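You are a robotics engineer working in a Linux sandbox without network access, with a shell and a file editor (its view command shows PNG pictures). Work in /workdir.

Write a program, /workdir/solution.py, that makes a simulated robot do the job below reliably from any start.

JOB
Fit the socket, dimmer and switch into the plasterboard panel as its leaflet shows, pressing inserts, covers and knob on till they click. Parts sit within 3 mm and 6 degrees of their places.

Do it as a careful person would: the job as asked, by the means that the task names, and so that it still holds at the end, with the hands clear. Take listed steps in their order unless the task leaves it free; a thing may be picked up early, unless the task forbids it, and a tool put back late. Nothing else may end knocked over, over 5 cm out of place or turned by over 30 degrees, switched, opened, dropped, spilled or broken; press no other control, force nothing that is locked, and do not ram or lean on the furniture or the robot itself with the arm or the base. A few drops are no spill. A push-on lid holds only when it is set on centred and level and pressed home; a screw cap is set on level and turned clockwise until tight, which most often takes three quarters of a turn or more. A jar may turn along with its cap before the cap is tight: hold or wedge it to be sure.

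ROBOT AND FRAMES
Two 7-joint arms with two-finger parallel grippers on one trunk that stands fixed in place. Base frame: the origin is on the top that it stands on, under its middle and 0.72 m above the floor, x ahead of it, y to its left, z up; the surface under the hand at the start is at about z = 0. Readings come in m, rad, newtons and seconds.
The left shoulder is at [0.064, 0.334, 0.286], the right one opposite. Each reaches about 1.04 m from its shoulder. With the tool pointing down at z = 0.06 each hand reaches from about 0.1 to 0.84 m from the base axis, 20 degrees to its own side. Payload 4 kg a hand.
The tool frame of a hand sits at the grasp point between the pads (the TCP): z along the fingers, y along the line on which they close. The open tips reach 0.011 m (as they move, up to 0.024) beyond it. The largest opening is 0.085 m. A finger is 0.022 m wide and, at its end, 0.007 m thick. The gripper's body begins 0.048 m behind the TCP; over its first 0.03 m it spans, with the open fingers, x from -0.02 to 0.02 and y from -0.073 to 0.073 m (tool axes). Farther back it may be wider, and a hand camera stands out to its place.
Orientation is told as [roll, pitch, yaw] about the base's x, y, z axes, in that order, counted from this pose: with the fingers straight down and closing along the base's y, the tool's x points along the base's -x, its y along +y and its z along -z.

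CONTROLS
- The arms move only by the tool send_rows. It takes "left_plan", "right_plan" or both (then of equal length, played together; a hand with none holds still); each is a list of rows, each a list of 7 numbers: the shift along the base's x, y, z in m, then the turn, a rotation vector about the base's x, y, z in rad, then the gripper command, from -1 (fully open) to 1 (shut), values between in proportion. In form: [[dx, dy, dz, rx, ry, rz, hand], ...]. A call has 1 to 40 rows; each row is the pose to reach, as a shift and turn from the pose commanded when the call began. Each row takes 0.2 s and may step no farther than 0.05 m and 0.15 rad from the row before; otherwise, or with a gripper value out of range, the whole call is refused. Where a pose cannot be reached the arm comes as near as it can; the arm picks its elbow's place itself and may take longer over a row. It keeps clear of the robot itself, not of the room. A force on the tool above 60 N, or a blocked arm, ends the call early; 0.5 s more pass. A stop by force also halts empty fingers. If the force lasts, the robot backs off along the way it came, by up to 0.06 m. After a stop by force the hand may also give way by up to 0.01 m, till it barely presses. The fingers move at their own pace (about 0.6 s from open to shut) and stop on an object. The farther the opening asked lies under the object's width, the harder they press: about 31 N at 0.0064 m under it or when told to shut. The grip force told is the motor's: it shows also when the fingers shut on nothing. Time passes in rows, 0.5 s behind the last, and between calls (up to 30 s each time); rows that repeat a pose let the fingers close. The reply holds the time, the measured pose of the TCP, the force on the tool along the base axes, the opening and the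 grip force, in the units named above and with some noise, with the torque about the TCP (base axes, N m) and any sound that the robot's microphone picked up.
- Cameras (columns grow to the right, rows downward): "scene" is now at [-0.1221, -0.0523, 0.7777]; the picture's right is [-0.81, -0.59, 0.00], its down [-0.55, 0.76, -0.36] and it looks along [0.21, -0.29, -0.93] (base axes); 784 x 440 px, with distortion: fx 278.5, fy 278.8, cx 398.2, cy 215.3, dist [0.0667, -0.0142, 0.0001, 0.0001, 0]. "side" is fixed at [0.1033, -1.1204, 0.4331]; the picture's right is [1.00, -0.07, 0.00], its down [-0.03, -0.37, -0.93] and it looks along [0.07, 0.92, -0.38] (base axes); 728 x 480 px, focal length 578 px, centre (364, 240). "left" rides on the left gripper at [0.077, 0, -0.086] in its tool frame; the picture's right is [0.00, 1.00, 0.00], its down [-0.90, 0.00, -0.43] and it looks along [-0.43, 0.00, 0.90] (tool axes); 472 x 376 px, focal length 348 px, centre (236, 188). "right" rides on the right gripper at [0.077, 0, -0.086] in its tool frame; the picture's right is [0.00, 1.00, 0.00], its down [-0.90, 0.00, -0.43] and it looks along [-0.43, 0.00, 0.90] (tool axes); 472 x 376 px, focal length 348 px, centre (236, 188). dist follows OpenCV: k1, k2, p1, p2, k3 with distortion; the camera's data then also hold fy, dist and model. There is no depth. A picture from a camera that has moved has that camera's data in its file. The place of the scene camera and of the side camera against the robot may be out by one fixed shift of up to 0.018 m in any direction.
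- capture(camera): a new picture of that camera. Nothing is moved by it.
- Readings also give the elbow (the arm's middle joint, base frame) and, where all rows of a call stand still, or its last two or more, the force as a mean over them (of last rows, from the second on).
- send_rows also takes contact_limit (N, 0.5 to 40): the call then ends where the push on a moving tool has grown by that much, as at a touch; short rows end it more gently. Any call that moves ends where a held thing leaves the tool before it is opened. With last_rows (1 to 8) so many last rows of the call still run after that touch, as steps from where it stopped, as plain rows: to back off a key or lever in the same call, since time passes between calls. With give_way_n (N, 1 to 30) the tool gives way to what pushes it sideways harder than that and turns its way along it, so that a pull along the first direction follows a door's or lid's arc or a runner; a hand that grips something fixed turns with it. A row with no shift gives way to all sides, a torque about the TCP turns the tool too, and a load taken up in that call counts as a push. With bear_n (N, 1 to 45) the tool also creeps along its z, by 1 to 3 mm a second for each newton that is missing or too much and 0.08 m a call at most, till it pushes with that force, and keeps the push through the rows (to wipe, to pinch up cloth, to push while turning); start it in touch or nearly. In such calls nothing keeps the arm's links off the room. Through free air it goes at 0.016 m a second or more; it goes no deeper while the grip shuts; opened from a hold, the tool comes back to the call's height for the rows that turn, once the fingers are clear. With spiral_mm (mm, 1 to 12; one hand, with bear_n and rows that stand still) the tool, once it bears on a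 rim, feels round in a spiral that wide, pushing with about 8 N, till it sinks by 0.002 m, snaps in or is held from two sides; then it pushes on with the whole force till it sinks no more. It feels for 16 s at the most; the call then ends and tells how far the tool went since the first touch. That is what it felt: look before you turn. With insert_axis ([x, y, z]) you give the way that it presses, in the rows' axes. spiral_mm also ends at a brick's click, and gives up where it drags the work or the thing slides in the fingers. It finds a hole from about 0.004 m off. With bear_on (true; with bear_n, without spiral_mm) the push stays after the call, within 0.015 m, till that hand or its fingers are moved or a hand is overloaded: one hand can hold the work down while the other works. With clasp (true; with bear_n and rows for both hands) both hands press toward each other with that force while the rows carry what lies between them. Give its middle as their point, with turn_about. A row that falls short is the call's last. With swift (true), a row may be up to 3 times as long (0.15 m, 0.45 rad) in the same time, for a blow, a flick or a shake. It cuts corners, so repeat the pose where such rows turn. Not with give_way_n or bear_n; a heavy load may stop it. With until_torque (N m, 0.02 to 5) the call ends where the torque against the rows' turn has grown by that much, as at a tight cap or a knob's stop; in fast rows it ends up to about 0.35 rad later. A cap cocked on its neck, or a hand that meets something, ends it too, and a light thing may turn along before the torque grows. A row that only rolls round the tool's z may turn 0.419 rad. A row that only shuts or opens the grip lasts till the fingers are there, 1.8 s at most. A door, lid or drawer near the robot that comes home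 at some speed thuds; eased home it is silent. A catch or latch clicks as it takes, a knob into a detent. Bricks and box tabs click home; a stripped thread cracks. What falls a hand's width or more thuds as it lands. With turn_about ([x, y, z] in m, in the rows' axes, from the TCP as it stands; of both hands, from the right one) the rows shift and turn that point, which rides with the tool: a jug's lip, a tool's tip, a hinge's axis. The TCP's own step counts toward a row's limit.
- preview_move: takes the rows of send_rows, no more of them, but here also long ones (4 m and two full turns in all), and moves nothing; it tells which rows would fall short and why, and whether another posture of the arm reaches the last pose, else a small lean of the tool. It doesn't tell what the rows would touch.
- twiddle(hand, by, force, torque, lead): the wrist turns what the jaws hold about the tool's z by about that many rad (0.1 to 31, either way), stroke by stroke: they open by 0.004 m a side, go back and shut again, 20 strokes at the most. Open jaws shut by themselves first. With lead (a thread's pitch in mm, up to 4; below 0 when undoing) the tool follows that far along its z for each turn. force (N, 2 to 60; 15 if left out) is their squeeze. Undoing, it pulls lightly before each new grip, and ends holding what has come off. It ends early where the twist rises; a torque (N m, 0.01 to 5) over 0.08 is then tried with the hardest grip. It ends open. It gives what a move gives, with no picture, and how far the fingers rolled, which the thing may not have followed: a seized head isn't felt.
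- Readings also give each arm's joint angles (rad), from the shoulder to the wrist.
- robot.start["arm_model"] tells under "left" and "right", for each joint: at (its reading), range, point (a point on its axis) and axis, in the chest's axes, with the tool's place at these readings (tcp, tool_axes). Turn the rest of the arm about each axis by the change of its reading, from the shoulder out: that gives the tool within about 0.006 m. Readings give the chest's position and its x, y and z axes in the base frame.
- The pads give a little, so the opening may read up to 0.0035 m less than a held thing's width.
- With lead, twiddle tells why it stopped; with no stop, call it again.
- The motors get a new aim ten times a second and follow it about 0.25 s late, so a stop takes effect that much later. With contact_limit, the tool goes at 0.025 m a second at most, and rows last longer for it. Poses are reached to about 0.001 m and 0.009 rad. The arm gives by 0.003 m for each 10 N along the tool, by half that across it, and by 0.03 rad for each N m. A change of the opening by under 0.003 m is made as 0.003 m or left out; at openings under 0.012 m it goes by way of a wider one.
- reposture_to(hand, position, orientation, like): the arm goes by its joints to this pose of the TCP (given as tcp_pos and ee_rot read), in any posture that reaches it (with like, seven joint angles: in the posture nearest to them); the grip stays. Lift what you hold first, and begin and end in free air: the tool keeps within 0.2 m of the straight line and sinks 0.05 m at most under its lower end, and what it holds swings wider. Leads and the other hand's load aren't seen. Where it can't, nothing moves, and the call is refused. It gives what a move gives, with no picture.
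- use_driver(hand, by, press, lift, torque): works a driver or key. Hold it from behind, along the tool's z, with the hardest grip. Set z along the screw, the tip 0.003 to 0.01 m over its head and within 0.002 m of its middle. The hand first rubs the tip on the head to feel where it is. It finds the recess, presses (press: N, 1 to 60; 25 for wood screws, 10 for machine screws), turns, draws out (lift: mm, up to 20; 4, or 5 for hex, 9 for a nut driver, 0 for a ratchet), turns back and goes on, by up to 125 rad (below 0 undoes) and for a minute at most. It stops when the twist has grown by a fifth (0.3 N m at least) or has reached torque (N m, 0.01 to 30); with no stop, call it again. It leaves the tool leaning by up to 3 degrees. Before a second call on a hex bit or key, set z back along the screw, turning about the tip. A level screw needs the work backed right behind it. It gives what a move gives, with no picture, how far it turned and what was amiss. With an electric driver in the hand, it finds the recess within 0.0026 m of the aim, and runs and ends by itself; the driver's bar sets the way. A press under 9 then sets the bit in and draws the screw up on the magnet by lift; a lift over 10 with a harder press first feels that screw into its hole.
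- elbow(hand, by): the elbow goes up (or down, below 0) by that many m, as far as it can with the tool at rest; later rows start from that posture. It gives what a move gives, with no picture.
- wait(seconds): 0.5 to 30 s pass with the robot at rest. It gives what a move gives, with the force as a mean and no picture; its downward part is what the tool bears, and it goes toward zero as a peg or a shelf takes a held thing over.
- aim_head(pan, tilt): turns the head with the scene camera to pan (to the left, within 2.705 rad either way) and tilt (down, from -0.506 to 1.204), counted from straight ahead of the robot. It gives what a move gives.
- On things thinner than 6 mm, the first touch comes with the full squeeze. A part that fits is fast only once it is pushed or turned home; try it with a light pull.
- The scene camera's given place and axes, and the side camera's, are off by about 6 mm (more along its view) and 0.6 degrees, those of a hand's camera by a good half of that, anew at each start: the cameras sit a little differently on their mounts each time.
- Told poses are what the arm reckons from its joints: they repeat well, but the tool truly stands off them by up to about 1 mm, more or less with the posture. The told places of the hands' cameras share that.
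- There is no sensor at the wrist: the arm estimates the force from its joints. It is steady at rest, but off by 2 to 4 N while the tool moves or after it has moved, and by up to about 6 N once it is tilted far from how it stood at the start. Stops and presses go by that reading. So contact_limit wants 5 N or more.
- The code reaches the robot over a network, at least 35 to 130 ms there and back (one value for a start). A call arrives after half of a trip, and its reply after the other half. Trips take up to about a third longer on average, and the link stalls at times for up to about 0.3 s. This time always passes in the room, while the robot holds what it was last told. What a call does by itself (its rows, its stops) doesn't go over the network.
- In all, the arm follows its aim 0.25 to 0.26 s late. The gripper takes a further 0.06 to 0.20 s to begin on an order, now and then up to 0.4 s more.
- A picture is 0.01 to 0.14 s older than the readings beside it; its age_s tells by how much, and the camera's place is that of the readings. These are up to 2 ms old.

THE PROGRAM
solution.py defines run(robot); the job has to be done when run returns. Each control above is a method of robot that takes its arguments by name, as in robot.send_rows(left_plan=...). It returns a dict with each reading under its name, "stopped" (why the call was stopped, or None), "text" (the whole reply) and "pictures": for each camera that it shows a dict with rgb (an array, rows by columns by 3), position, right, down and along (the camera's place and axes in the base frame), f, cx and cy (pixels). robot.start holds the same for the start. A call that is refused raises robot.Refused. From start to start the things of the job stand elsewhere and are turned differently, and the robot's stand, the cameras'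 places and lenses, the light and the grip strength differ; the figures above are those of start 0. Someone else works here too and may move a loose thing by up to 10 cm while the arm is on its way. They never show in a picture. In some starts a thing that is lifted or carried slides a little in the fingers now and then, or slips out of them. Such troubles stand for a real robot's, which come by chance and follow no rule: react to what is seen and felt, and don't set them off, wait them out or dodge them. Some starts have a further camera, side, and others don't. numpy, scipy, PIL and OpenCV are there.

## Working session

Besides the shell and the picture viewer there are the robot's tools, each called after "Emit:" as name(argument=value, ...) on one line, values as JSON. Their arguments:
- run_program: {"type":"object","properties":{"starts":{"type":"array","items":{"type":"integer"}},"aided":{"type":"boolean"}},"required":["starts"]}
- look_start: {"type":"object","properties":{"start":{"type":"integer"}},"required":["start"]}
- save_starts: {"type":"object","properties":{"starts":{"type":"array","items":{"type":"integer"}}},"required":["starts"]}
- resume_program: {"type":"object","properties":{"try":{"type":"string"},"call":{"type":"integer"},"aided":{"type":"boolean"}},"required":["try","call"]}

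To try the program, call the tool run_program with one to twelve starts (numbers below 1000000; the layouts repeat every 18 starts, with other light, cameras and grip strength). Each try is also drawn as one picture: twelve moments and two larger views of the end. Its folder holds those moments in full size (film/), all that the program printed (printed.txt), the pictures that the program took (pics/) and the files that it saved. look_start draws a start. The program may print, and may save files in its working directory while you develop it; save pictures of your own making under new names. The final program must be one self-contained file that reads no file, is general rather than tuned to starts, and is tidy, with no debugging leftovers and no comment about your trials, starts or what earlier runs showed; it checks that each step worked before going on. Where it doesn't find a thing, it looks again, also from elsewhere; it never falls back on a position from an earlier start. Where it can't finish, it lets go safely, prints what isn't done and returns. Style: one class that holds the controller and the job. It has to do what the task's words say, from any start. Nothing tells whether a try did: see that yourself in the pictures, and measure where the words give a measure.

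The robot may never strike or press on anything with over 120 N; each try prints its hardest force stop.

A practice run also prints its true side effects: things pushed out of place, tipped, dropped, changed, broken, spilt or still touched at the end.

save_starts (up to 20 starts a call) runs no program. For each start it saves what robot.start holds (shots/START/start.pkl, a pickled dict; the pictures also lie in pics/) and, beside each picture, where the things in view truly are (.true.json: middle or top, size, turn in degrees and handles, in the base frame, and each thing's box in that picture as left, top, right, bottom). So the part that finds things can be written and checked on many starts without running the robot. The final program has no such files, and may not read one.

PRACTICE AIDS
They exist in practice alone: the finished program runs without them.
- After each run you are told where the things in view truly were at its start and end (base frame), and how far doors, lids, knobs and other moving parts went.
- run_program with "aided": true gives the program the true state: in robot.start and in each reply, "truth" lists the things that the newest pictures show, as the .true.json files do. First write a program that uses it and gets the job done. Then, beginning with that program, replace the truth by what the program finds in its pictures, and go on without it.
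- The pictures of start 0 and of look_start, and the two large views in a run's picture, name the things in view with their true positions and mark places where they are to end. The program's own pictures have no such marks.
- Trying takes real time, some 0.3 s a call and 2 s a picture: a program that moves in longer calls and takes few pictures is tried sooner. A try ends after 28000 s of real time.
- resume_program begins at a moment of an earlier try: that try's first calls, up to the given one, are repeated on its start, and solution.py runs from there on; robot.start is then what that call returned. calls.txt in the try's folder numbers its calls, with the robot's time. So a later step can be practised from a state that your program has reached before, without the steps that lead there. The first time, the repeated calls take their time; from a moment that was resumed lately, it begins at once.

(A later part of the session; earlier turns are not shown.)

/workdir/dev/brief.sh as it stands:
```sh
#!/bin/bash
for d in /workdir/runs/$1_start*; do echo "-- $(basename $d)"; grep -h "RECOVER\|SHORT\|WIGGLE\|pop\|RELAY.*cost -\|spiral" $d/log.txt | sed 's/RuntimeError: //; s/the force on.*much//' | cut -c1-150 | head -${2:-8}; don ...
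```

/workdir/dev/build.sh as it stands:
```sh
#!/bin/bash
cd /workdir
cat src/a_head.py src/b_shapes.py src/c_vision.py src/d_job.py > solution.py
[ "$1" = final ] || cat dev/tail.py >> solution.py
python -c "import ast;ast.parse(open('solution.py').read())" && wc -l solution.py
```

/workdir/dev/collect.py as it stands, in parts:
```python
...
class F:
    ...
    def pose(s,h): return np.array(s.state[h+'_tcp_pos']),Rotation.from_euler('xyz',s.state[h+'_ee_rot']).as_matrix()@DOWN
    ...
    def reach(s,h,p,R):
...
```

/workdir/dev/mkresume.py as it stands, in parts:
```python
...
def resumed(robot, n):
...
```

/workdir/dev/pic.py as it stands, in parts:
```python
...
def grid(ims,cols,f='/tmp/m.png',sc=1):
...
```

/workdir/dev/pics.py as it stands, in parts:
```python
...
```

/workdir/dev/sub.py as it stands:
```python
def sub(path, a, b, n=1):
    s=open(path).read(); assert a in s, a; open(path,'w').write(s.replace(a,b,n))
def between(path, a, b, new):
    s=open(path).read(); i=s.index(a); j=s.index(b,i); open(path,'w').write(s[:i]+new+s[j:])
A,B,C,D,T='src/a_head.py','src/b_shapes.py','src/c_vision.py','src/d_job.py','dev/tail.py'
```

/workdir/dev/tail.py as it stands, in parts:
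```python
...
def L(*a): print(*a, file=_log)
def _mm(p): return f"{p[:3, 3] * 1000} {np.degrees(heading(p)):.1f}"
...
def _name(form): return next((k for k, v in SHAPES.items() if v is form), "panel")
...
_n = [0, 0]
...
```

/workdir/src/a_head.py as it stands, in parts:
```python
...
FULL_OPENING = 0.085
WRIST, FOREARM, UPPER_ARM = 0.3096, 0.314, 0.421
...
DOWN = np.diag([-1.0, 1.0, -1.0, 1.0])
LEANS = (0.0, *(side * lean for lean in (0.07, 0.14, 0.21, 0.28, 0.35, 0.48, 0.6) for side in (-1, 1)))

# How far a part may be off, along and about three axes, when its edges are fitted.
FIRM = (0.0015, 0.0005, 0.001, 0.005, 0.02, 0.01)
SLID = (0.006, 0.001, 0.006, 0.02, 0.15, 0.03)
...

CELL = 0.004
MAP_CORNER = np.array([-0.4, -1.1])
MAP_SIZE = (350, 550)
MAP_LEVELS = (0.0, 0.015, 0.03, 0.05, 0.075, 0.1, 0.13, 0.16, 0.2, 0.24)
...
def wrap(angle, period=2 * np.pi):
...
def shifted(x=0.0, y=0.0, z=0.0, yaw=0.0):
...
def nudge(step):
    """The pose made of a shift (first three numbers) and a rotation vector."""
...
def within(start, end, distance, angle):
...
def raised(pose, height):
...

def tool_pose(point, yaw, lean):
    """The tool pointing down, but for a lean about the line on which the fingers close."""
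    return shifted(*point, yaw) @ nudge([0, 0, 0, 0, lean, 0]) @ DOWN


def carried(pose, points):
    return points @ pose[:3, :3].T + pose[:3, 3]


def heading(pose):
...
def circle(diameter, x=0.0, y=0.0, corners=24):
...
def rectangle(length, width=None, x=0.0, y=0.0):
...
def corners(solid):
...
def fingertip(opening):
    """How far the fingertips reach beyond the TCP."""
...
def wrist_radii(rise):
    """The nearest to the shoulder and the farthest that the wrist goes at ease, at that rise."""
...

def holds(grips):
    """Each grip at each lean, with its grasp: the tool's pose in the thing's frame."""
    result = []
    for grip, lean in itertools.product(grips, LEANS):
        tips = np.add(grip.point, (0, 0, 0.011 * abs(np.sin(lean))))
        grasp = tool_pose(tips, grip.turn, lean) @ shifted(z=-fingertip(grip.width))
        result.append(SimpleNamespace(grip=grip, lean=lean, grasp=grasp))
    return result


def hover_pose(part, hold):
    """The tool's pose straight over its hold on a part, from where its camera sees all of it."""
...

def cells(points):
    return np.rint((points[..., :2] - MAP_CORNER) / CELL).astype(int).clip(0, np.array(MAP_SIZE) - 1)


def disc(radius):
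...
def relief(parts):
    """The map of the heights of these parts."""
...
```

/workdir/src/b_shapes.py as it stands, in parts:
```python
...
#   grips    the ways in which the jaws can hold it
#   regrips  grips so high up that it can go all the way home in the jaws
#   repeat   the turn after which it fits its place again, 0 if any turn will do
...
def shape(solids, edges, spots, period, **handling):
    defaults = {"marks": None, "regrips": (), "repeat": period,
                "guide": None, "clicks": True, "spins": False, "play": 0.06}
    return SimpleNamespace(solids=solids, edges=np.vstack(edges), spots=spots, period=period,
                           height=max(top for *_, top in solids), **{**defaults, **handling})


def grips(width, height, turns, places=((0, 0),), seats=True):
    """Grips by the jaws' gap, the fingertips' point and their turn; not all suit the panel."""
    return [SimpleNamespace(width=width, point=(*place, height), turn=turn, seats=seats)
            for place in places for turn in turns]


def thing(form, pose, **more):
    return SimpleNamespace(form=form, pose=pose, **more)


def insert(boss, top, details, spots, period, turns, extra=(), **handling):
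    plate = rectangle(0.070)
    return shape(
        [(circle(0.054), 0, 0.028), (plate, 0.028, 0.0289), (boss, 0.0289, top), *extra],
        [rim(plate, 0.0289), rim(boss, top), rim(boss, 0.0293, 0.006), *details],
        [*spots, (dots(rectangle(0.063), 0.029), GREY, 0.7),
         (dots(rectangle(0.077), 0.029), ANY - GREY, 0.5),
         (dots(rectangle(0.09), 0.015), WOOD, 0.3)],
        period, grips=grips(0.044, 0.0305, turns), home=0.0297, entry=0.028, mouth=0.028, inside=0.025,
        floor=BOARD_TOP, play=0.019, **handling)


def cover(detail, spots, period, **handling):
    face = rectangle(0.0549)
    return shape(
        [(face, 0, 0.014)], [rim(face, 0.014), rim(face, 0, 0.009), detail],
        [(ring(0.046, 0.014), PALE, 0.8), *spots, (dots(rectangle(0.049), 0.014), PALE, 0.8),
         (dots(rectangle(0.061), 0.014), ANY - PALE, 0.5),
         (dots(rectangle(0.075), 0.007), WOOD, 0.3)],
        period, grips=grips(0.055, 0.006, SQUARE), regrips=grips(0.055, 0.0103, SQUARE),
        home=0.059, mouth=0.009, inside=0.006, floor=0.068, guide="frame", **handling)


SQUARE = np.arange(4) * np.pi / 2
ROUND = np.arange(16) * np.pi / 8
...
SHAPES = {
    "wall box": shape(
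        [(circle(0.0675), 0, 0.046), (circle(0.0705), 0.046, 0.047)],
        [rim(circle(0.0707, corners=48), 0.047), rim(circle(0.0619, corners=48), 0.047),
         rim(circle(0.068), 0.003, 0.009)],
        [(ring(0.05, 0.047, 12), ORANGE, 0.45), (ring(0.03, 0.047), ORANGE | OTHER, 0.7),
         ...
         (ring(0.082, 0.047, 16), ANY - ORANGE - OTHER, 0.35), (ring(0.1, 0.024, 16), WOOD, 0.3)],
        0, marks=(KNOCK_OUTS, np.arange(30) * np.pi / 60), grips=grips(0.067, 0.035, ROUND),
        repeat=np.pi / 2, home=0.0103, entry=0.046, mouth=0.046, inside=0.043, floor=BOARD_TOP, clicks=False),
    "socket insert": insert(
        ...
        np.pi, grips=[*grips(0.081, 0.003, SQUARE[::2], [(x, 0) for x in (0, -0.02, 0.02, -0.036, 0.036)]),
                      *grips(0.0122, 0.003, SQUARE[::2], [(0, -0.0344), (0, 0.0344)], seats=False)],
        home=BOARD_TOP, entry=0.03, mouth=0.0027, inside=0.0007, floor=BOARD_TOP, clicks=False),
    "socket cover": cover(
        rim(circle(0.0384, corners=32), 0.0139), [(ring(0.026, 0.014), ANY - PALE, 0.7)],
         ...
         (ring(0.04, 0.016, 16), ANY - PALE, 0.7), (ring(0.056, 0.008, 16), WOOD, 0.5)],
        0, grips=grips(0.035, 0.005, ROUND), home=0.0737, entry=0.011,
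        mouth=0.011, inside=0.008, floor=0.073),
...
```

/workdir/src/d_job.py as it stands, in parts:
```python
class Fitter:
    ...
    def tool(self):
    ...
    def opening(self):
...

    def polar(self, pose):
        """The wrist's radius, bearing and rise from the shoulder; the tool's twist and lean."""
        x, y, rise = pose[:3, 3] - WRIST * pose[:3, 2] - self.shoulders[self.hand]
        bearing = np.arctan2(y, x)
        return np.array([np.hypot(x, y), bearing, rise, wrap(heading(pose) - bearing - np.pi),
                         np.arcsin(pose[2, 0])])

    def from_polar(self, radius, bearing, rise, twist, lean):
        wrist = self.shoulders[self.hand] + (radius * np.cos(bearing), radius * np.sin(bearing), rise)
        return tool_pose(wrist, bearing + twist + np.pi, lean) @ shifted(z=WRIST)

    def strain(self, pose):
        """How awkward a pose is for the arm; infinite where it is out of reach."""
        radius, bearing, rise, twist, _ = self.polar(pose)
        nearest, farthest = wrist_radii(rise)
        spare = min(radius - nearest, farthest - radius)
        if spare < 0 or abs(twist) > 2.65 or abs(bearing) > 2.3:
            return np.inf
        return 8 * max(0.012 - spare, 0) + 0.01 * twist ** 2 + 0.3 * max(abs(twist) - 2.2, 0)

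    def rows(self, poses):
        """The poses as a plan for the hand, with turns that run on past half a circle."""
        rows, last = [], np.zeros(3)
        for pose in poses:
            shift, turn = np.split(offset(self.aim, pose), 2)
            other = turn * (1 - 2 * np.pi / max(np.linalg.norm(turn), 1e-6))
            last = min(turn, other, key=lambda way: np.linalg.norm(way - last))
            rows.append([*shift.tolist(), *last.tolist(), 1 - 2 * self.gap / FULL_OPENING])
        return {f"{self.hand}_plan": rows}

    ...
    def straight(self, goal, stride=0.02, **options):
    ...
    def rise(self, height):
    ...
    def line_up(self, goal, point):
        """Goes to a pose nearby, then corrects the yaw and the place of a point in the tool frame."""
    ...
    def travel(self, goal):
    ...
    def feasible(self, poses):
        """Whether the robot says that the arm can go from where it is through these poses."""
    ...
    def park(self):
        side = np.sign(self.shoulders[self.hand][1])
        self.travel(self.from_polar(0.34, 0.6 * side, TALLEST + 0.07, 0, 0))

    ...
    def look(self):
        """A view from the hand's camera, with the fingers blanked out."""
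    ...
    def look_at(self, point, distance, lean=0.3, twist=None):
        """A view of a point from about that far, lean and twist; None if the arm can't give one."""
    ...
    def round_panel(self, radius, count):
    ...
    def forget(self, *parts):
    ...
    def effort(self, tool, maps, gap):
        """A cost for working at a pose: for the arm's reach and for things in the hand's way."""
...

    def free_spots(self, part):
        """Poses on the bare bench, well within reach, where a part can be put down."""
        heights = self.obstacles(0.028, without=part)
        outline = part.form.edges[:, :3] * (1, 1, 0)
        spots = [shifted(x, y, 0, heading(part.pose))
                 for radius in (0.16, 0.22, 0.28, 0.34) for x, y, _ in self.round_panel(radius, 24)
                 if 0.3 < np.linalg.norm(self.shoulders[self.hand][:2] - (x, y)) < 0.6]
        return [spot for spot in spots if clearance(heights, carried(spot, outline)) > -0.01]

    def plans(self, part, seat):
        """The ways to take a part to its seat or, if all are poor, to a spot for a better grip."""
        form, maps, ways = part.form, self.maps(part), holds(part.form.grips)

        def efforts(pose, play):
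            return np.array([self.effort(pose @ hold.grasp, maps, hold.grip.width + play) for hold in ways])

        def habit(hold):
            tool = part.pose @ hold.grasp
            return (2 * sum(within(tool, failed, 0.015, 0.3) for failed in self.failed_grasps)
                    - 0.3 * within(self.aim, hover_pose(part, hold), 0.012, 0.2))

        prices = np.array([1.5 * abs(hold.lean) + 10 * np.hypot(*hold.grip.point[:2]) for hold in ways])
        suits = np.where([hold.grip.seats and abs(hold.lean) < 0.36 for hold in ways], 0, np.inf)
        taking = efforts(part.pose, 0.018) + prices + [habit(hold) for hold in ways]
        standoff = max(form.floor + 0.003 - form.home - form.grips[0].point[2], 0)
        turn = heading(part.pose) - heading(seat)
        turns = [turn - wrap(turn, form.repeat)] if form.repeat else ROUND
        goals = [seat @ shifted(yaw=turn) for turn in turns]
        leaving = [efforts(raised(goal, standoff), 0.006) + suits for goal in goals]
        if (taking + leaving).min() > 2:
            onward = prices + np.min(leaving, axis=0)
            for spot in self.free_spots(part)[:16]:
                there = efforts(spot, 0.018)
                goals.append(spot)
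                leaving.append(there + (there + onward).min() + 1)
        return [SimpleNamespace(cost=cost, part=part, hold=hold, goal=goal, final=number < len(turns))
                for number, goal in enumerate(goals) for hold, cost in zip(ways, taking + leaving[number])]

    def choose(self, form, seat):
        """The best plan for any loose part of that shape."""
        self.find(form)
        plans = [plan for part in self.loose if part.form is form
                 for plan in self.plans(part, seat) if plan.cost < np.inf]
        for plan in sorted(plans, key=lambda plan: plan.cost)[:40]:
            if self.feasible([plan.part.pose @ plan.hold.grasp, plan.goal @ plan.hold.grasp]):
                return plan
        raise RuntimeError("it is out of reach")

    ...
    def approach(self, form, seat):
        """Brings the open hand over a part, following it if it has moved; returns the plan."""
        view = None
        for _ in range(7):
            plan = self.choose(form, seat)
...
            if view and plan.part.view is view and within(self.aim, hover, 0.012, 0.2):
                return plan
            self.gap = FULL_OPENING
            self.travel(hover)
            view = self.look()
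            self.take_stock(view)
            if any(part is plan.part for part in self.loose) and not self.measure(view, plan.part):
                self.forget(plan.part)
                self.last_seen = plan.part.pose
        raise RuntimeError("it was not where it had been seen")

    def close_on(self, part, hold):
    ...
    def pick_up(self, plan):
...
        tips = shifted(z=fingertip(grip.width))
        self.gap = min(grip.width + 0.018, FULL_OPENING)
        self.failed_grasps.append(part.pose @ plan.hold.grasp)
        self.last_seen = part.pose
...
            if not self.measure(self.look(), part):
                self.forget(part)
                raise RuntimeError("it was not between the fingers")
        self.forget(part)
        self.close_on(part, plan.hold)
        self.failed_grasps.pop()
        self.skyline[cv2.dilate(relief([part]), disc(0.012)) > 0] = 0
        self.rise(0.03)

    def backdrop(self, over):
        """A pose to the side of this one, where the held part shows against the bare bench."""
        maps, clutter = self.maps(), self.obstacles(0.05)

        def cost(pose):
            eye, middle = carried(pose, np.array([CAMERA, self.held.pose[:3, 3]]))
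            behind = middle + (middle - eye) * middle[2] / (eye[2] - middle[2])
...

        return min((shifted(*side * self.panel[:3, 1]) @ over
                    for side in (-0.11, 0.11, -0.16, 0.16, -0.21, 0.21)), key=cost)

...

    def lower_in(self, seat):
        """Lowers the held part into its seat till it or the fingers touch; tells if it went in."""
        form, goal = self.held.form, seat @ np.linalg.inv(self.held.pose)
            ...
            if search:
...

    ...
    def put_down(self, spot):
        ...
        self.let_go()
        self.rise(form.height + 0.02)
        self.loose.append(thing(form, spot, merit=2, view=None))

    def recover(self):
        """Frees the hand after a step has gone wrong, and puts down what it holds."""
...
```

```bash
cd /workdir && sed -n 168,178p runs/024_start14/calls.txt | tr '\n' ';'; python dev/pics.py 024_start14:165,176,179 024_start13:150,301 024_start12:131; for s in 10 11 12 13 15 16 17; do awk '/== start/{k=$3 $4} /held/{h=$0} /drift/{d=$0} /WIGGLE/{w="W"} /lower_in/{ if (k ~ /cover|rocker|frame/) {sub(/ top.*/,"",h); print substr(k,3,9), w, h, d, $0}; w=" "}' runs/024_start$s/log.txt | sed 's/  */ /g; s/\[ /[/g; s/lower_in//; s/sup //g' ; done
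```

```text
168 276.7 s send_rows;169 278.3 s send_rows;170 283.7 s send_rows;171 288.0 s send_rows;172 289.1 s send_rows;173 291.5 s send_rows;174 291.6 s preview_move;175 296.4 s send_rows;176 296.4 s capture;177 297.0 s preview_move;178 299.2 s send_rows;/workdir/runs/024_start14/pics/190_right.png
/workdir/runs/024_start14/pics/205_right.png
/workdir/runs/024_start14/pics/208_right.png
/workdir/runs/024_start13/pics/178_right.png
/workdir/runs/024_start13/pics/337_right.png
/workdir/runs/024_start12/pics/155_right.png
frame',1) held [-0.2 -0.2 -0.8] [-1. -3. 2.] 0.93 drift 7 [-0. -0.2 0.1] [-0. -0. -0.] 0.95 n 310  True [-0.1 0.3 -0.3] [-0. 1. -3.]
socketcov held [-0.2 0.1 -0.1] [-1. -0. -1.] 0.92 drift 1 [0.1 0.2 0. ] [-0. 0. -5.] 0.99 n 97  True [0.3 0.1 3.4] [-0. -2. 2.]
dimmercov held [-0.2 -0.6 -0.2] [3. -2. -3.] 0.97 drift 1 [-0.3 -0.1 -0. ] [-0. -0. -1.] 0.96 n 99  True [0.3 -0.5 3.3] [-8. -2. -2.]
switchroc W held [-0.2 0.2 -0.1] [0. 1. 2.] 0.93 drift 1 [-0.5 0.2 -0.1] [-0. -0. -4.] 0.98 n 86  True [0.5 -0.6 3.2] [0. -1. -1.]
frame',1) held [-0.3 -0.9 -0.7] [2. -2. 1.] 0.94 drift 7 [0.4 -0.4 0. ] [0. -0. -1.] 0.92 n 331  True [0.2 0. -0.2] [0. -0. -7.]
socketcov W #305 t=470 {'bear_n': 10, 'spiral_mm': 4, 'insert_axis': [0, 0, -1]} z=88.8 tip=68.8 F [-1.7, 0.2, 1.7] w 0.0548 it sank and bears again, or is held from drift 1 [1.2 -0.5 0.1] [-0. -0. -6.] 0.99 n 109  True [-0.2 0.2 3.5] [-6. -1. -1.]
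dimmercov held [-0. -0. -0.] [-0. 0. 0.] 0.84 drift 1 [0.2 -0.3 0.2] [0. 0. -5.] 0.96 n 180  True [0. 0.1 1.9] [-2. -3. 3.]
switchroc W #383 t=592 {'bear_n': 10, 'spiral_mm': 4, 'insert_axis': [0, 0, -1]} z=91.0 tip=68.5 F [-1.2, -3.6, 2.5] w 0.0548 it sank and bears again, or is held from drift 1 [-0.5 -0.5 0.1] [1. -0. -6.] 0.98 n 165  True [-0.1 2.6 1.5] [-7. -1. 13.]
frame',1) held [0.5 -1.1 -1.2] [0. 1. 4.] 0.94 drift 7 [-0.1 -0.1 0. ] [-0. 0. -3.] 0.90 n 326  True [-0.4 -0.2 -0.3] [-1. 3. 2.]
socketcov W held [-0.1 0. -0.1] [0. 0. -0.] 0.76 drift 1 [0.4 -0.2 -0.1] [0. -0. -1.] 0.96 n 122  True [0.7 -0.4 2.2] [-2. -1. 4.]
dimmercov held [0. -0.1 0.2] [1. -2. 4.] 0.95 drift 1 [0.2 -0.1 -0.1] [1. -0. 2.] 0.95 n 174  True [0. -0.3 4.1] [0. -2. 0.]
switchroc held [-0.3 -0.1 -0.3] [1. -7. 2.] 0.88 drift 1 [0.2 0.1 -0.1] [0. 0. 1.] 0.83 n 78  True [0.1 -0.3 3.4] [3. 5. -6.]
frame',1) W held [0.1 -0.6 0. ] [-7. 1. -2.] 0.97 drift 7 [0.1 -0.1 0.3] [-1. -0. -3.] 0.93 n 349  True [0.8 0.3 -0. ] [0. -2. -1.]
socketcov W #333 t=523 {'bear_n': 10, 'spiral_mm': 4, 'insert_axis': [0, 0, -1]} z=88.5 tip=68.5 F [-0.2, 0.8, 0.5] w 0.0548 it sank and bears again, or is held from drift 1 [0.5 -0.2 -0.1] [0. -0. -3.] 0.81 n 83  True [-1. -0.2 3.6] [7. -9. 5.]
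dimmercov held [0.1 -0.2 0.5] [1. 3. 2.] 0.92 drift 1 [0. 0.1 0.1] [1. -0. -1.] 0.92 n 170  True [-0.5 0.4 3.7] [0. -2. -5.]
switchroc held [-0. 0.4 -0.2] [1. -1. 1.] 0.93 drift 1 [-0.4 0.3 0.1] [1. -0. 1.] 0.88 n 145  True [-0.3 0.2 3.2] [5. 0. 1.]
frame',1) held [-0.4 -0.9 -1.2] [-10. -1. -1.] 0.93 drift 7 [-0.2 -0.6 0. ] [-0. -0. -0.] 0.87 n 314  True [0.2 -0.6 -0.2] [-0. 1. -2.]
socketcov W #261 t=418 {'bear_n': 10, 'spiral_mm': 4, 'insert_axis': [0, 0, -1]} z=88.6 tip=68.4 F [0.1, 1.3, 2.8] w 0.0553 it sank and bears again, or is held from drift 1 [0.6 -0.4 -0.1] [0. 0. -2.] 0.85 n 82  True [-0.5 -0.7 3.7] [0. 28. -13.]
dimmercov held [-0.5 0.2 0.5] [0. -2. 2.] 0.92 drift 1 [0.2 -0.6 -0.2] [0. -0. 3.] 0.88 n 167  True [-0.5 -0.1 4.2] [-2. -0. 3.]
switchroc held [-1.1 0.1 -0.1] [1. -4. 4.] 0.94 drift 1 [0.1 -0.1 -0.1] [-0. 0. -0.] 0.89 n 83  True [-0.2 -0.2 3.5] [-1. 4. 5.]
frame',1) held [-0.1 -0.5 -0.6] [-3. -1. 2.] 0.95 drift 7 [0.6 -1.1 0.2] [-1. -0. 1.] 0.89 n 314  True [-0. -0.1 -0.4] [-3. -1. -4.]
socketcov W held [-0.3 0.3 -0.2] [-2. -3. -4.] 0.94 drift 1 [0.5 -0.3 0. ] [-0. 0. -4.] 0.79 n 73  True [-0.2 0.1 3.5] [0. -3. 1.]
dimmercov W held [-0. 0.1 -0.1] [-1. -0. -2.] 0.92 drift 1 [-0.3 -0.7 0. ] [-1. 0. -4.] 0.93 n 174  True [0.3 0.5 3.5] [0. 3. 5.]
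switchroc held [0.3 0.3 0.3] [-4. 2. -3.] 0.93 drift 1 [0. 0.4 0.1] [1. 0. 2.] 0.93 n 161  True [0.2 0.7 4.1] [-1. 5. -2.]
frame',1) held [0.3 -0.1 0.3] [-1. -3. 0.] 0.91 drift 7 [-0.2 -0.1 0. ] [-0. 1. -0.] 0.88 n 352  True [0.5 -0.2 0.5] [-1. -4. 7.]
socketcov held [-0.4 -0.2 -0.2] [-0. 7. -2.] 0.95 drift 1 [-0.1 -0. -0.1] [0. -0. 6.] 0.98 n 102  True [-0. 0. 3.3] [3. 3. -2.]
dimmercov held [-0. 0. -0.] [0. 0. -0.] 0.77 drift 1 [-0.1 -0.3 -0.1] [0. -0. 5.] 1.00 n 156  True [0.1 0.3 3.4] [3. -4. -2.]
switchroc held [-0.2 -0.1 0.4] [-1. -10. -2.] 0.90 drift 1 [0.3 -0.1 -0.1] [0. 0. 2.] 0.89 n 93  True [-0.1 -0.6 3.8] [-1. 0. -0.]
```

View /tmp/m.png

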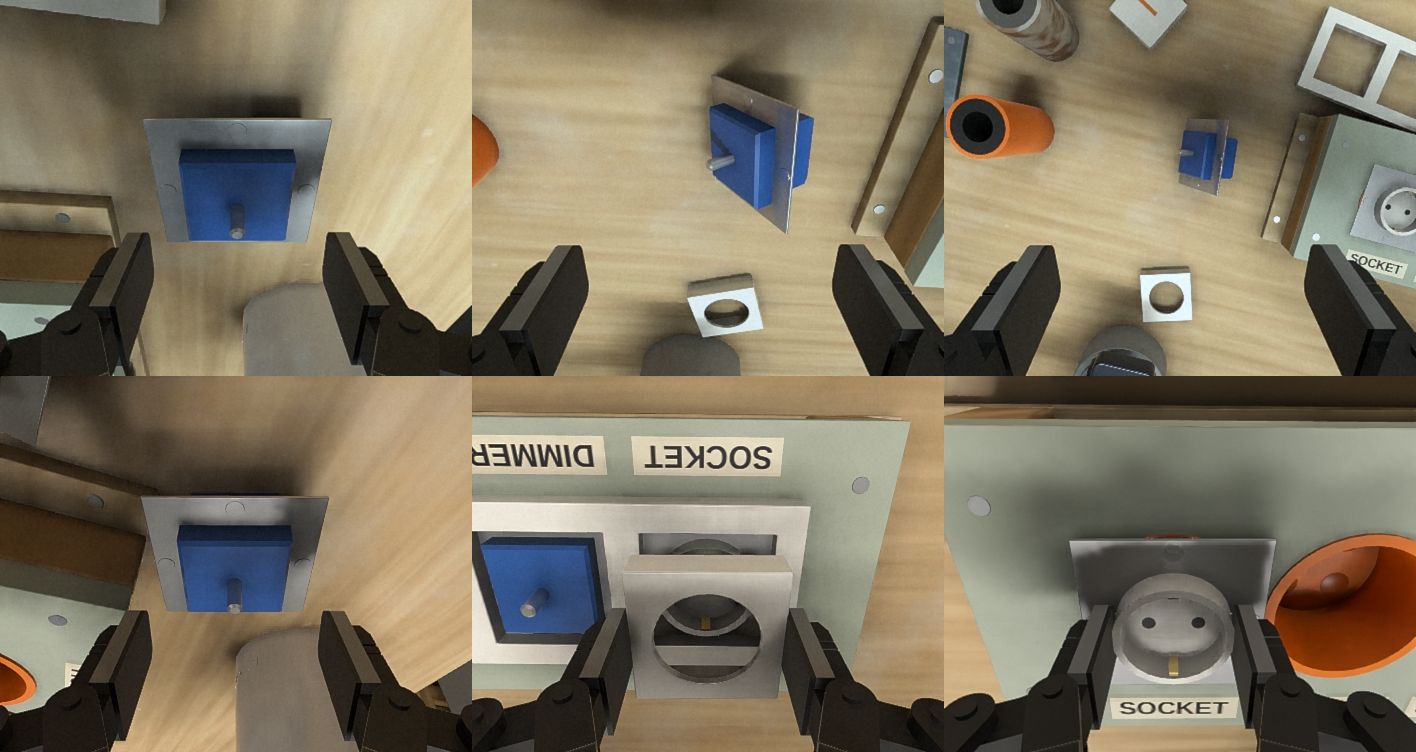

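```bash
cd /workdir && cat > /tmp/snip.py <<'E'
def run(robot):
    s = resumed(robot, 4)
    s.gap = 0.051
    s.look(); print(_mm(s.tool()), s.opening())
    for k in range(5):
        s.rise(0.015); s.look(); print(_mm(s.tool()), s.readings["right_ft_force"], s.sounds)
E
python dev/mkresume.py 024_start14 /tmp/snip.py
```

```text
(no output)
```

Emit:
resume_program(try="024_start14", call=172)

```text
start 14: the program ran to its end; ended at 296 s after 11 calls; force stops 0; side effects: none; picture: runs/025_start14/film.png
truly, at the start (base frame, m): wall box middle [0.122, -0.167, 0.024], turned -54.0 degrees; wall box middle [0.239, -0.073, 0.024], turned -101.0 degrees; wall box middle [0.407, -0.035, 0.024], turned -76.0 degrees; triple frame middle [0.383, -0.213, 0.006], turned -96.0 degrees; socket insert middle [0.484, -0.533, 0.02], turned -83.0 degrees; dimmer insert middle [0.123, -0.485, 0.028], turned -85.0 degrees; switch insert middle [0.325, -0.481, 0.02], turned -98.0 degrees; socket cover middle [0.1, -0.026, 0.007], turned -73.0 degrees; dimmer cover middle [0.182, -0.575, 0.007], turned -92.0 degrees; switch rocker middle [0.388, 0.067, 0.007], turned -118.0 degrees; dimmer knob middle [0.31, -0.605, 0.008], turned -115.0 degrees; panel leaflet middle [0.595, -0.217, 0.133], turned -94.0 degrees; worn stator middle [0.34, 0.155, 0.05], turned -90.0 degrees; wing nut middle [0.43, 0.17, 0.012], turned -120.0 degrees; new stator middle [0.24, 0.16, 0.05], turned -90.0 degrees
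truly, at the end (base frame, m): wall box middle [0.26, -0.28, 0.034], turned -90.0 degrees; wall box middle [0.26, -0.209, 0.034], turned -89.0 degrees; wall box middle [0.259, -0.35, 0.034], turned -79.0 degrees; triple frame middle [0.383, -0.213, 0.006], turned -96.0 degrees; socket insert middle [0.26, -0.209, 0.05], turned -91.0 degrees; dimmer insert middle [0.262, -0.022, 0.03], turned -83.0 degrees; switch insert middle [0.325, -0.481, 0.02], turned -98.0 degrees; socket cover middle [0.1, -0.026, 0.007], turned -73.0 degrees; dimmer cover middle [0.182, -0.575, 0.007], turned -92.0 degrees; switch rocker middle [0.388, 0.067, 0.007], turned -118.0 degrees; dimmer knob middle [0.31, -0.605, 0.008], turned -115.0 degrees; new stator middle [0.24, 0.16, 0.05], turned -90.0 degrees; worn stator middle [0.34, 0.155, 0.05], turned -90.0 degrees; wing nut middle [0.43, 0.17, 0.012], turned -120.0 degrees; scrap tray middle [0.275, 0.545, 0.018], turned -90.0 degrees; wing nut middle [0.43, 0.245, 0.012], turned -70.0 degrees
[260.   -5.6  54.7] 94.7 0.0512
[260.3  -5.4  69.5] 94.7 [0.0, 0.2, 1.3] 
[260.2  -5.5  84.9] 94.7 [2.5, 0.3, -0.1] 
[260.3  -5.1 100. ] 94.7 [1.6, 0.2, 1.4] 
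[260.2  -6.1 114.8] 94.7 [0.6, 0.4, 0.1] 
[260.1  -5.6 130. ] 94.6 [2.3, 0.7, 1.3]
```

```bash
cd /workdir; python - <<'E'
exec(open('dev/pic.py').read())
fs=sorted(glob.glob('runs/025_start14/pics/*_right.png')); print(fs)
ims=[np.array(Image.open(f).convert('RGB')) for f in fs[-6:]]
grid([ims[0],ims[2],ims[5]],3)
E
dev/build.sh
```

```text
['runs/025_start14/pics/203_right.png', 'runs/025_start14/pics/205_right.png', 'runs/025_start14/pics/207_right.png', 'runs/025_start14/pics/209_right.png', 'runs/025_start14/pics/211_right.png', 'runs/025_start14/pics/213_right.png']
1236 solution.py
```

View /tmp/m.png

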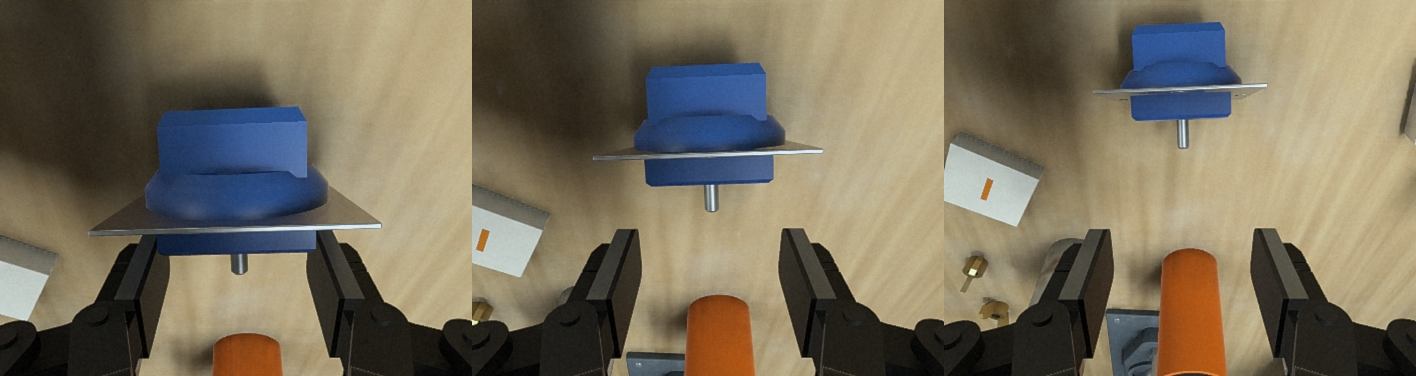

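```bash
cd /workdir && python - <<'E'
exec(open('dev/sub.py').read())
between(A,'def tool_pose(','def carried(','''def tool_pose(point, yaw, lean, roll=0.0):
    """The tool pointing down, but for a lean about the line on which the fingers close."""
    return shifted(*point, yaw) @ nudge([0, 0, 0, roll, 0, 0]) @ nudge([0, 0, 0, 0, lean, 0]) @ DOWN


def backed(tool, distance):
    return tool @ shifted(z=-distance)


''')
between(A,'def holds(','def cells(','''def holds(grips, leans=LEANS):
    """Each grip at each lean, with its grasp: the tool's pose in the thing's frame."""
    result = []
    for grip, lean in itertools.product(grips, leans):
        tips = tool_pose((0, 0, 0.011 * abs(np.sin(lean))), grip.turn, lean)
        grasp = grip.frame @ backed(tips, fingertip(grip.width))
        result.append(SimpleNamespace(grip=grip, lean=lean, grasp=grasp))
    return result


def resting(form, pose):
    """The pose, raised or lowered till the thing lies on the bench."""
    return raised(pose, -min(carried(pose, corners(solid))[:, 2].min() for solid in form.solids))


''')
sub(A,'\n\nCELL = 0.004','\n\nCELL = 0.004') if False else None
sub(A,"0.48, 0.6) for side in (-1, 1)))\n","0.48, 0.6) for side in (-1, 1)))\nSTEEP_LEANS = np.arange(-10, 11) * 0.1\nHOVER = 0.065\n")
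between(B,'def grips(','def thing(','''def grips(width, height, turns, places=((0, 0),), seats=True, side=np.eye(4)):
    """Grips by the jaws' gap, the fingertips' place and their turn; not all suit the panel."""
    return [SimpleNamespace(width=width, frame=shifted(*place, height) @ side, turn=turn, seats=seats)
            for place in places for turn in turns]


''')
sub(B,'#   regrips  grips so high up','#   backs    grips from its underside\n#   lying    its tilt when it lies on its side\n#   regrips  grips so high up')
sub(B,'"regrips": (),','"regrips": (), "lying": np.pi / 2,')
sub(B,'[(circle(0.054), 0, 0.028), (plate, 0.028, 0.0289),','[(body, 0, 0.02), (circle(0.054), 0.02, 0.028), (plate, 0.028, 0.0289),')
sub(B,'    plate = rectangle(0.070)\n','    body, plate = rectangle(0.04), rectangle(0.070)\n')
sub(B,'period, grips=grips(0.044, 0.0305, turns),','period, grips=grips(0.044, 0.0305, turns), backs=grips(0.04, 0.016, SQUARE, side=DOWN), lying=1.08,\n       ')
sub(B,'regrips=grips(0.055, 0.0103, SQUARE),','regrips=grips(0.055, 0.0103, SQUARE),\n        backs=grips(0.055, 0.011, SQUARE, side=DOWN),')
sub(B,'grips=grips(0.067, 0.035, ROUND),','grips=grips(0.067, 0.035, ROUND),\n        backs=grips(0.067, 0.022, ROUND, side=DOWN),')
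sub(B,'grips=grips(0.035, 0.005, ROUND),','grips=grips(0.035, 0.005, ROUND), backs=grips(0.035, 0.012, ROUND, side=DOWN),\n       ')
sub(B,"seats=False)],\n","seats=False)],\n        backs=(),\n")
between(D,'    def polar(','    def rows(','''    def polar(self, pose):
        """The wrist's radius, bearing and rise from the shoulder; the tool's twist, lean and roll."""
        x, y, rise = pose[:3, 3] - WRIST * pose[:3, 2] - self.shoulders[self.hand]
        bearing = np.arctan2(y, x)
        return np.array([np.hypot(x, y), bearing, rise, wrap(heading(pose) - bearing - np.pi),
                         np.arctan2(pose[2, 0], -pose[2, 2]), np.arcsin(pose[2, 1])])

    def from_polar(self, radius, bearing, rise, twist, lean=0.0, roll=0.0):
        wrist = self.shoulders[self.hand] + (radius * np.cos(bearing), radius * np.sin(bearing), rise)
        return tool_pose(wrist, bearing + twist + np.pi, lean, roll) @ shifted(z=WRIST)

    def strain(self, pose):
        """How awkward a pose is for the arm; infinite where it is out of reach."""
        if pose[2, 2] > -0.6:
            return np.inf
        radius, bearing, rise, twist, _, roll = self.polar(pose)
        nearest, farthest = wrist_radii(rise)
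        spare = min(radius - nearest, farthest - radius)
        if spare < 0 or abs(twist) > 2.65 or abs(bearing) > 2.3:
            return np.inf
        return (8 * max(0.012 - spare, 0) + 0.01 * twist ** 2 + 0.3 * max(abs(twist) - 2.2, 0)
                + 3 * roll ** 2)

''')
sub(D,'TALLEST + 0.07, 0, 0))','TALLEST + 0.07, 0))')
sub(D,'''            tool = part.pose @ hold.grasp
            return (2 * sum(within(tool, failed, 0.015, 0.3) for failed in self.failed_grasps)
                    - 0.3 * within(self.aim, hover_pose(part, hold), 0.012, 0.2))

''','')
sub(D,'''        def habit(hold):
''','')
sub(D,'[habit(hold) for hold in ways]','[self.habit(part.pose @ hold.grasp) for hold in ways]')
sub(D,'''    def free_spots(''','''    def habit(self, tool):
        """A cost for a grasp that has failed before, and a gain for the one that is at hand."""
        return (2 * sum(within(tool, failed, 0.015, 0.3) for failed in self.failed_grasps)
                - 0.3 * within(self.aim, backed(tool, HOVER), 0.012, 0.2))

    def free_spots(''')
sub(D,'10 * np.hypot(*hold.grip.point[:2])','10 * np.hypot(*hold.grip.frame[:2, 3])')
sub(D,'form.grips[0].point[2]','form.grips[0].frame[2, 3]')
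sub(D,'''    def choose(self, form, seat):''','''    def rightings(self, part):
        """The ways to set a fallen part on its feet or, from upside down, on its side."""
        form, maps = part.form, self.maps(part)
        upturned = part.pose[2, 2] < -0.4
        spots = [spot @ shifted(yaw=turn) for spot in self.free_spots(part)[:12] for turn in ROUND[::2]]
        for hold in holds(form.backs if upturned else form.grips, STEEP_LEANS):
            tool, gap = part.pose @ hold.grasp, hold.grip.width + 0.018
            taking = self.effort(tool, maps, gap) + self.habit(tool) + hold.lean ** 2 + tool[2, 0] ** 2
            if taking == np.inf or abs(tool[2, 1]) > 0.45:
                continue
            for tilt in (-form.lying, form.lying) if upturned else (0,):
                rest = resting(form, nudge([0, 0, 0, *tilt * hold.grasp[:3, 1]]))
                for spot in spots:
                    cost = taking + self.effort(spot @ rest @ hold.grasp, maps, gap)
                    yield SimpleNamespace(cost=cost, part=part, hold=hold, goal=spot @ rest, final=False)

    def choose(self, form, seat):''')
sub(D,'''                 for plan in self.plans(part, seat) if plan.cost < np.inf]''','''                 for plan in (self.plans(part, seat) if part.pose[2, 2] > 0.98 else self.rightings(part))
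                 if plan.cost < np.inf]''')
sub(D,'hover = hover_pose(plan.part, plan.hold)','hover = backed(plan.part.pose @ plan.hold.grasp, HOVER)')
sub(D,'''        for height in (form.height - grip.point[2] + 0.003, 0.0):
            self.line_up(raised(part.pose @ plan.hold.grasp, height), tips)''','''        for distance in (0.017, 0.0):
            self.line_up(backed(part.pose @ plan.hold.grasp, distance), tips)''')
sub(D,'part, form, grip = plan.part, plan.part.form, plan.hold.grip','part, grip = plan.part, plan.hold.grip')
sub(D,'''        self.rise(form.height + 0.02)
''','''        self.straight(backed(self.aim, HOVER), 0.01)
''')
# backdrop: only poses in reach
sub(D,'''        return min((shifted(*side * self.panel[:3, 1]) @ over
                    for side in (-0.11, 0.11, -0.16, 0.16, -0.21, 0.21)), key=cost)''','''        spots = [point - self.panel[:3, 3] for radius in (0.12, 0.18, 0.24) for point in self.round_panel(radius, 12)]
        return min((shifted(*spot) @ over for spot in spots), key=cost)''')
E
cat > /tmp/snip.py <<'E'
def turn_to(s, part, gs, tilts):
    form, maps = part.form, s.maps(part); P = []
    spots = [spot @ shifted(yaw=t) for spot in s.free_spots(part)[:12] for t in ROUND[::2]]
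    for hold in holds(gs, STEEP_LEANS):
        tool, gap = part.pose @ hold.grasp, hold.grip.width + 0.018
        taking = s.effort(tool, maps, gap) + hold.lean ** 2 + tool[2, 0] ** 2
        if taking == np.inf or abs(tool[2, 1]) > 0.1: continue
        for tilt in tilts:
            rest = resting(form, nudge([0, 0, 0, *tilt * hold.grasp[:3, 1]]))
            for spot in spots:
                P.append(SimpleNamespace(cost=taking + s.effort(spot @ rest @ hold.grasp, maps, gap), part=part, hold=hold, goal=spot @ rest, final=False))
    for p in sorted(P, key=lambda p: p.cost)[:60]:
        if p.cost < 4 and s.feasible([part.pose @ p.hold.grasp, p.goal @ p.hold.grasp]): break
    else: raise RuntimeError("no plan %.1f" % min(p.cost for p in P))
    L("turn", _name(form), "%.2f %.2f" % (p.cost, p.hold.lean))
    tool = part.pose @ p.hold.grasp
    s.gap = min(p.hold.grip.width + 0.018, FULL_OPENING)
    s.travel(backed(tool, HOVER)); s.line_up(tool, np.eye(4)); s.forget(part); s.close_on(part, p.hold); s.rise(0.03)
    s.skyline[cv2.dilate(relief([part]), disc(0.012)) > 0] = 0
    s.put_down(p.goal)
    return s.loose[-1]
def shots(s, part, rec):
    for lean, twist in ((0.3, 0), (0.6, 1.8), (0.0, -1.8)):
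        v = s.look_at(carried(part.pose, np.array([0, 0, part.form.height / 2])), 0.2, lean, twist)
        if v: rec.append((_name(part.form), part.pose, _n[1]))
def run(robot):
    s = resumed(robot, 0); rec = []
    for kind in ("wall box", "socket insert", "switch insert", "dimmer insert", "socket cover", "dimmer cover", "switch rocker", "knob"):
        form = SHAPES[kind]
        try:
            part = max((p for p in s.loose if p.form is form), key=lambda p: p.pose[0, 3])
            part = turn_to(s, part, form.grips, (-form.lying, form.lying)); shots(s, part, rec)
            part = turn_to(s, part, form.backs, (np.pi,)); shots(s, part, rec)
        except RuntimeError as e:
            print(kind, e); s.recover()
    pickle.dump(rec, open("rec.pkl", "wb"))
E
grep -n -m3 "plan wall box\|travel" runs/021_start9/log.txt | head -2; grep -B3 -m1 "== start" runs/021_start9/log.txt | head -1 | cut -c1-60; sed -n 36,42p runs/021_start9/calls.txt; python dev/mkresume.py 021_start9 /tmp/snip.py
```

```text
1:  travel #1 [340.6 522.  326.2] -145.6 [0.34, 0.6, 0.35, 0.0, 0.0] j [ 0.1  0.1  0.7  1.7 -0.1  1.4  0.1]
2:  travel #2 [ 340.6 -522.   326.2] 145.6 [0.34, -0.6, 0.35, 0.0, 0.0] j [-0.2  0.1  0.4  1.7 -0.   1.3  0. ]
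  travel #33 [ 266.3 -266.2  168.8] 75.0 [0.24, 0.46, 0.19, 
36 92.6 s send_rows
37 92.7 s capture
38 93.9 s preview_move
39 97.0 s send_rows
40 98.0 s send_rows
41 99.0 s send_rows
42 100.0 s send_rows
```

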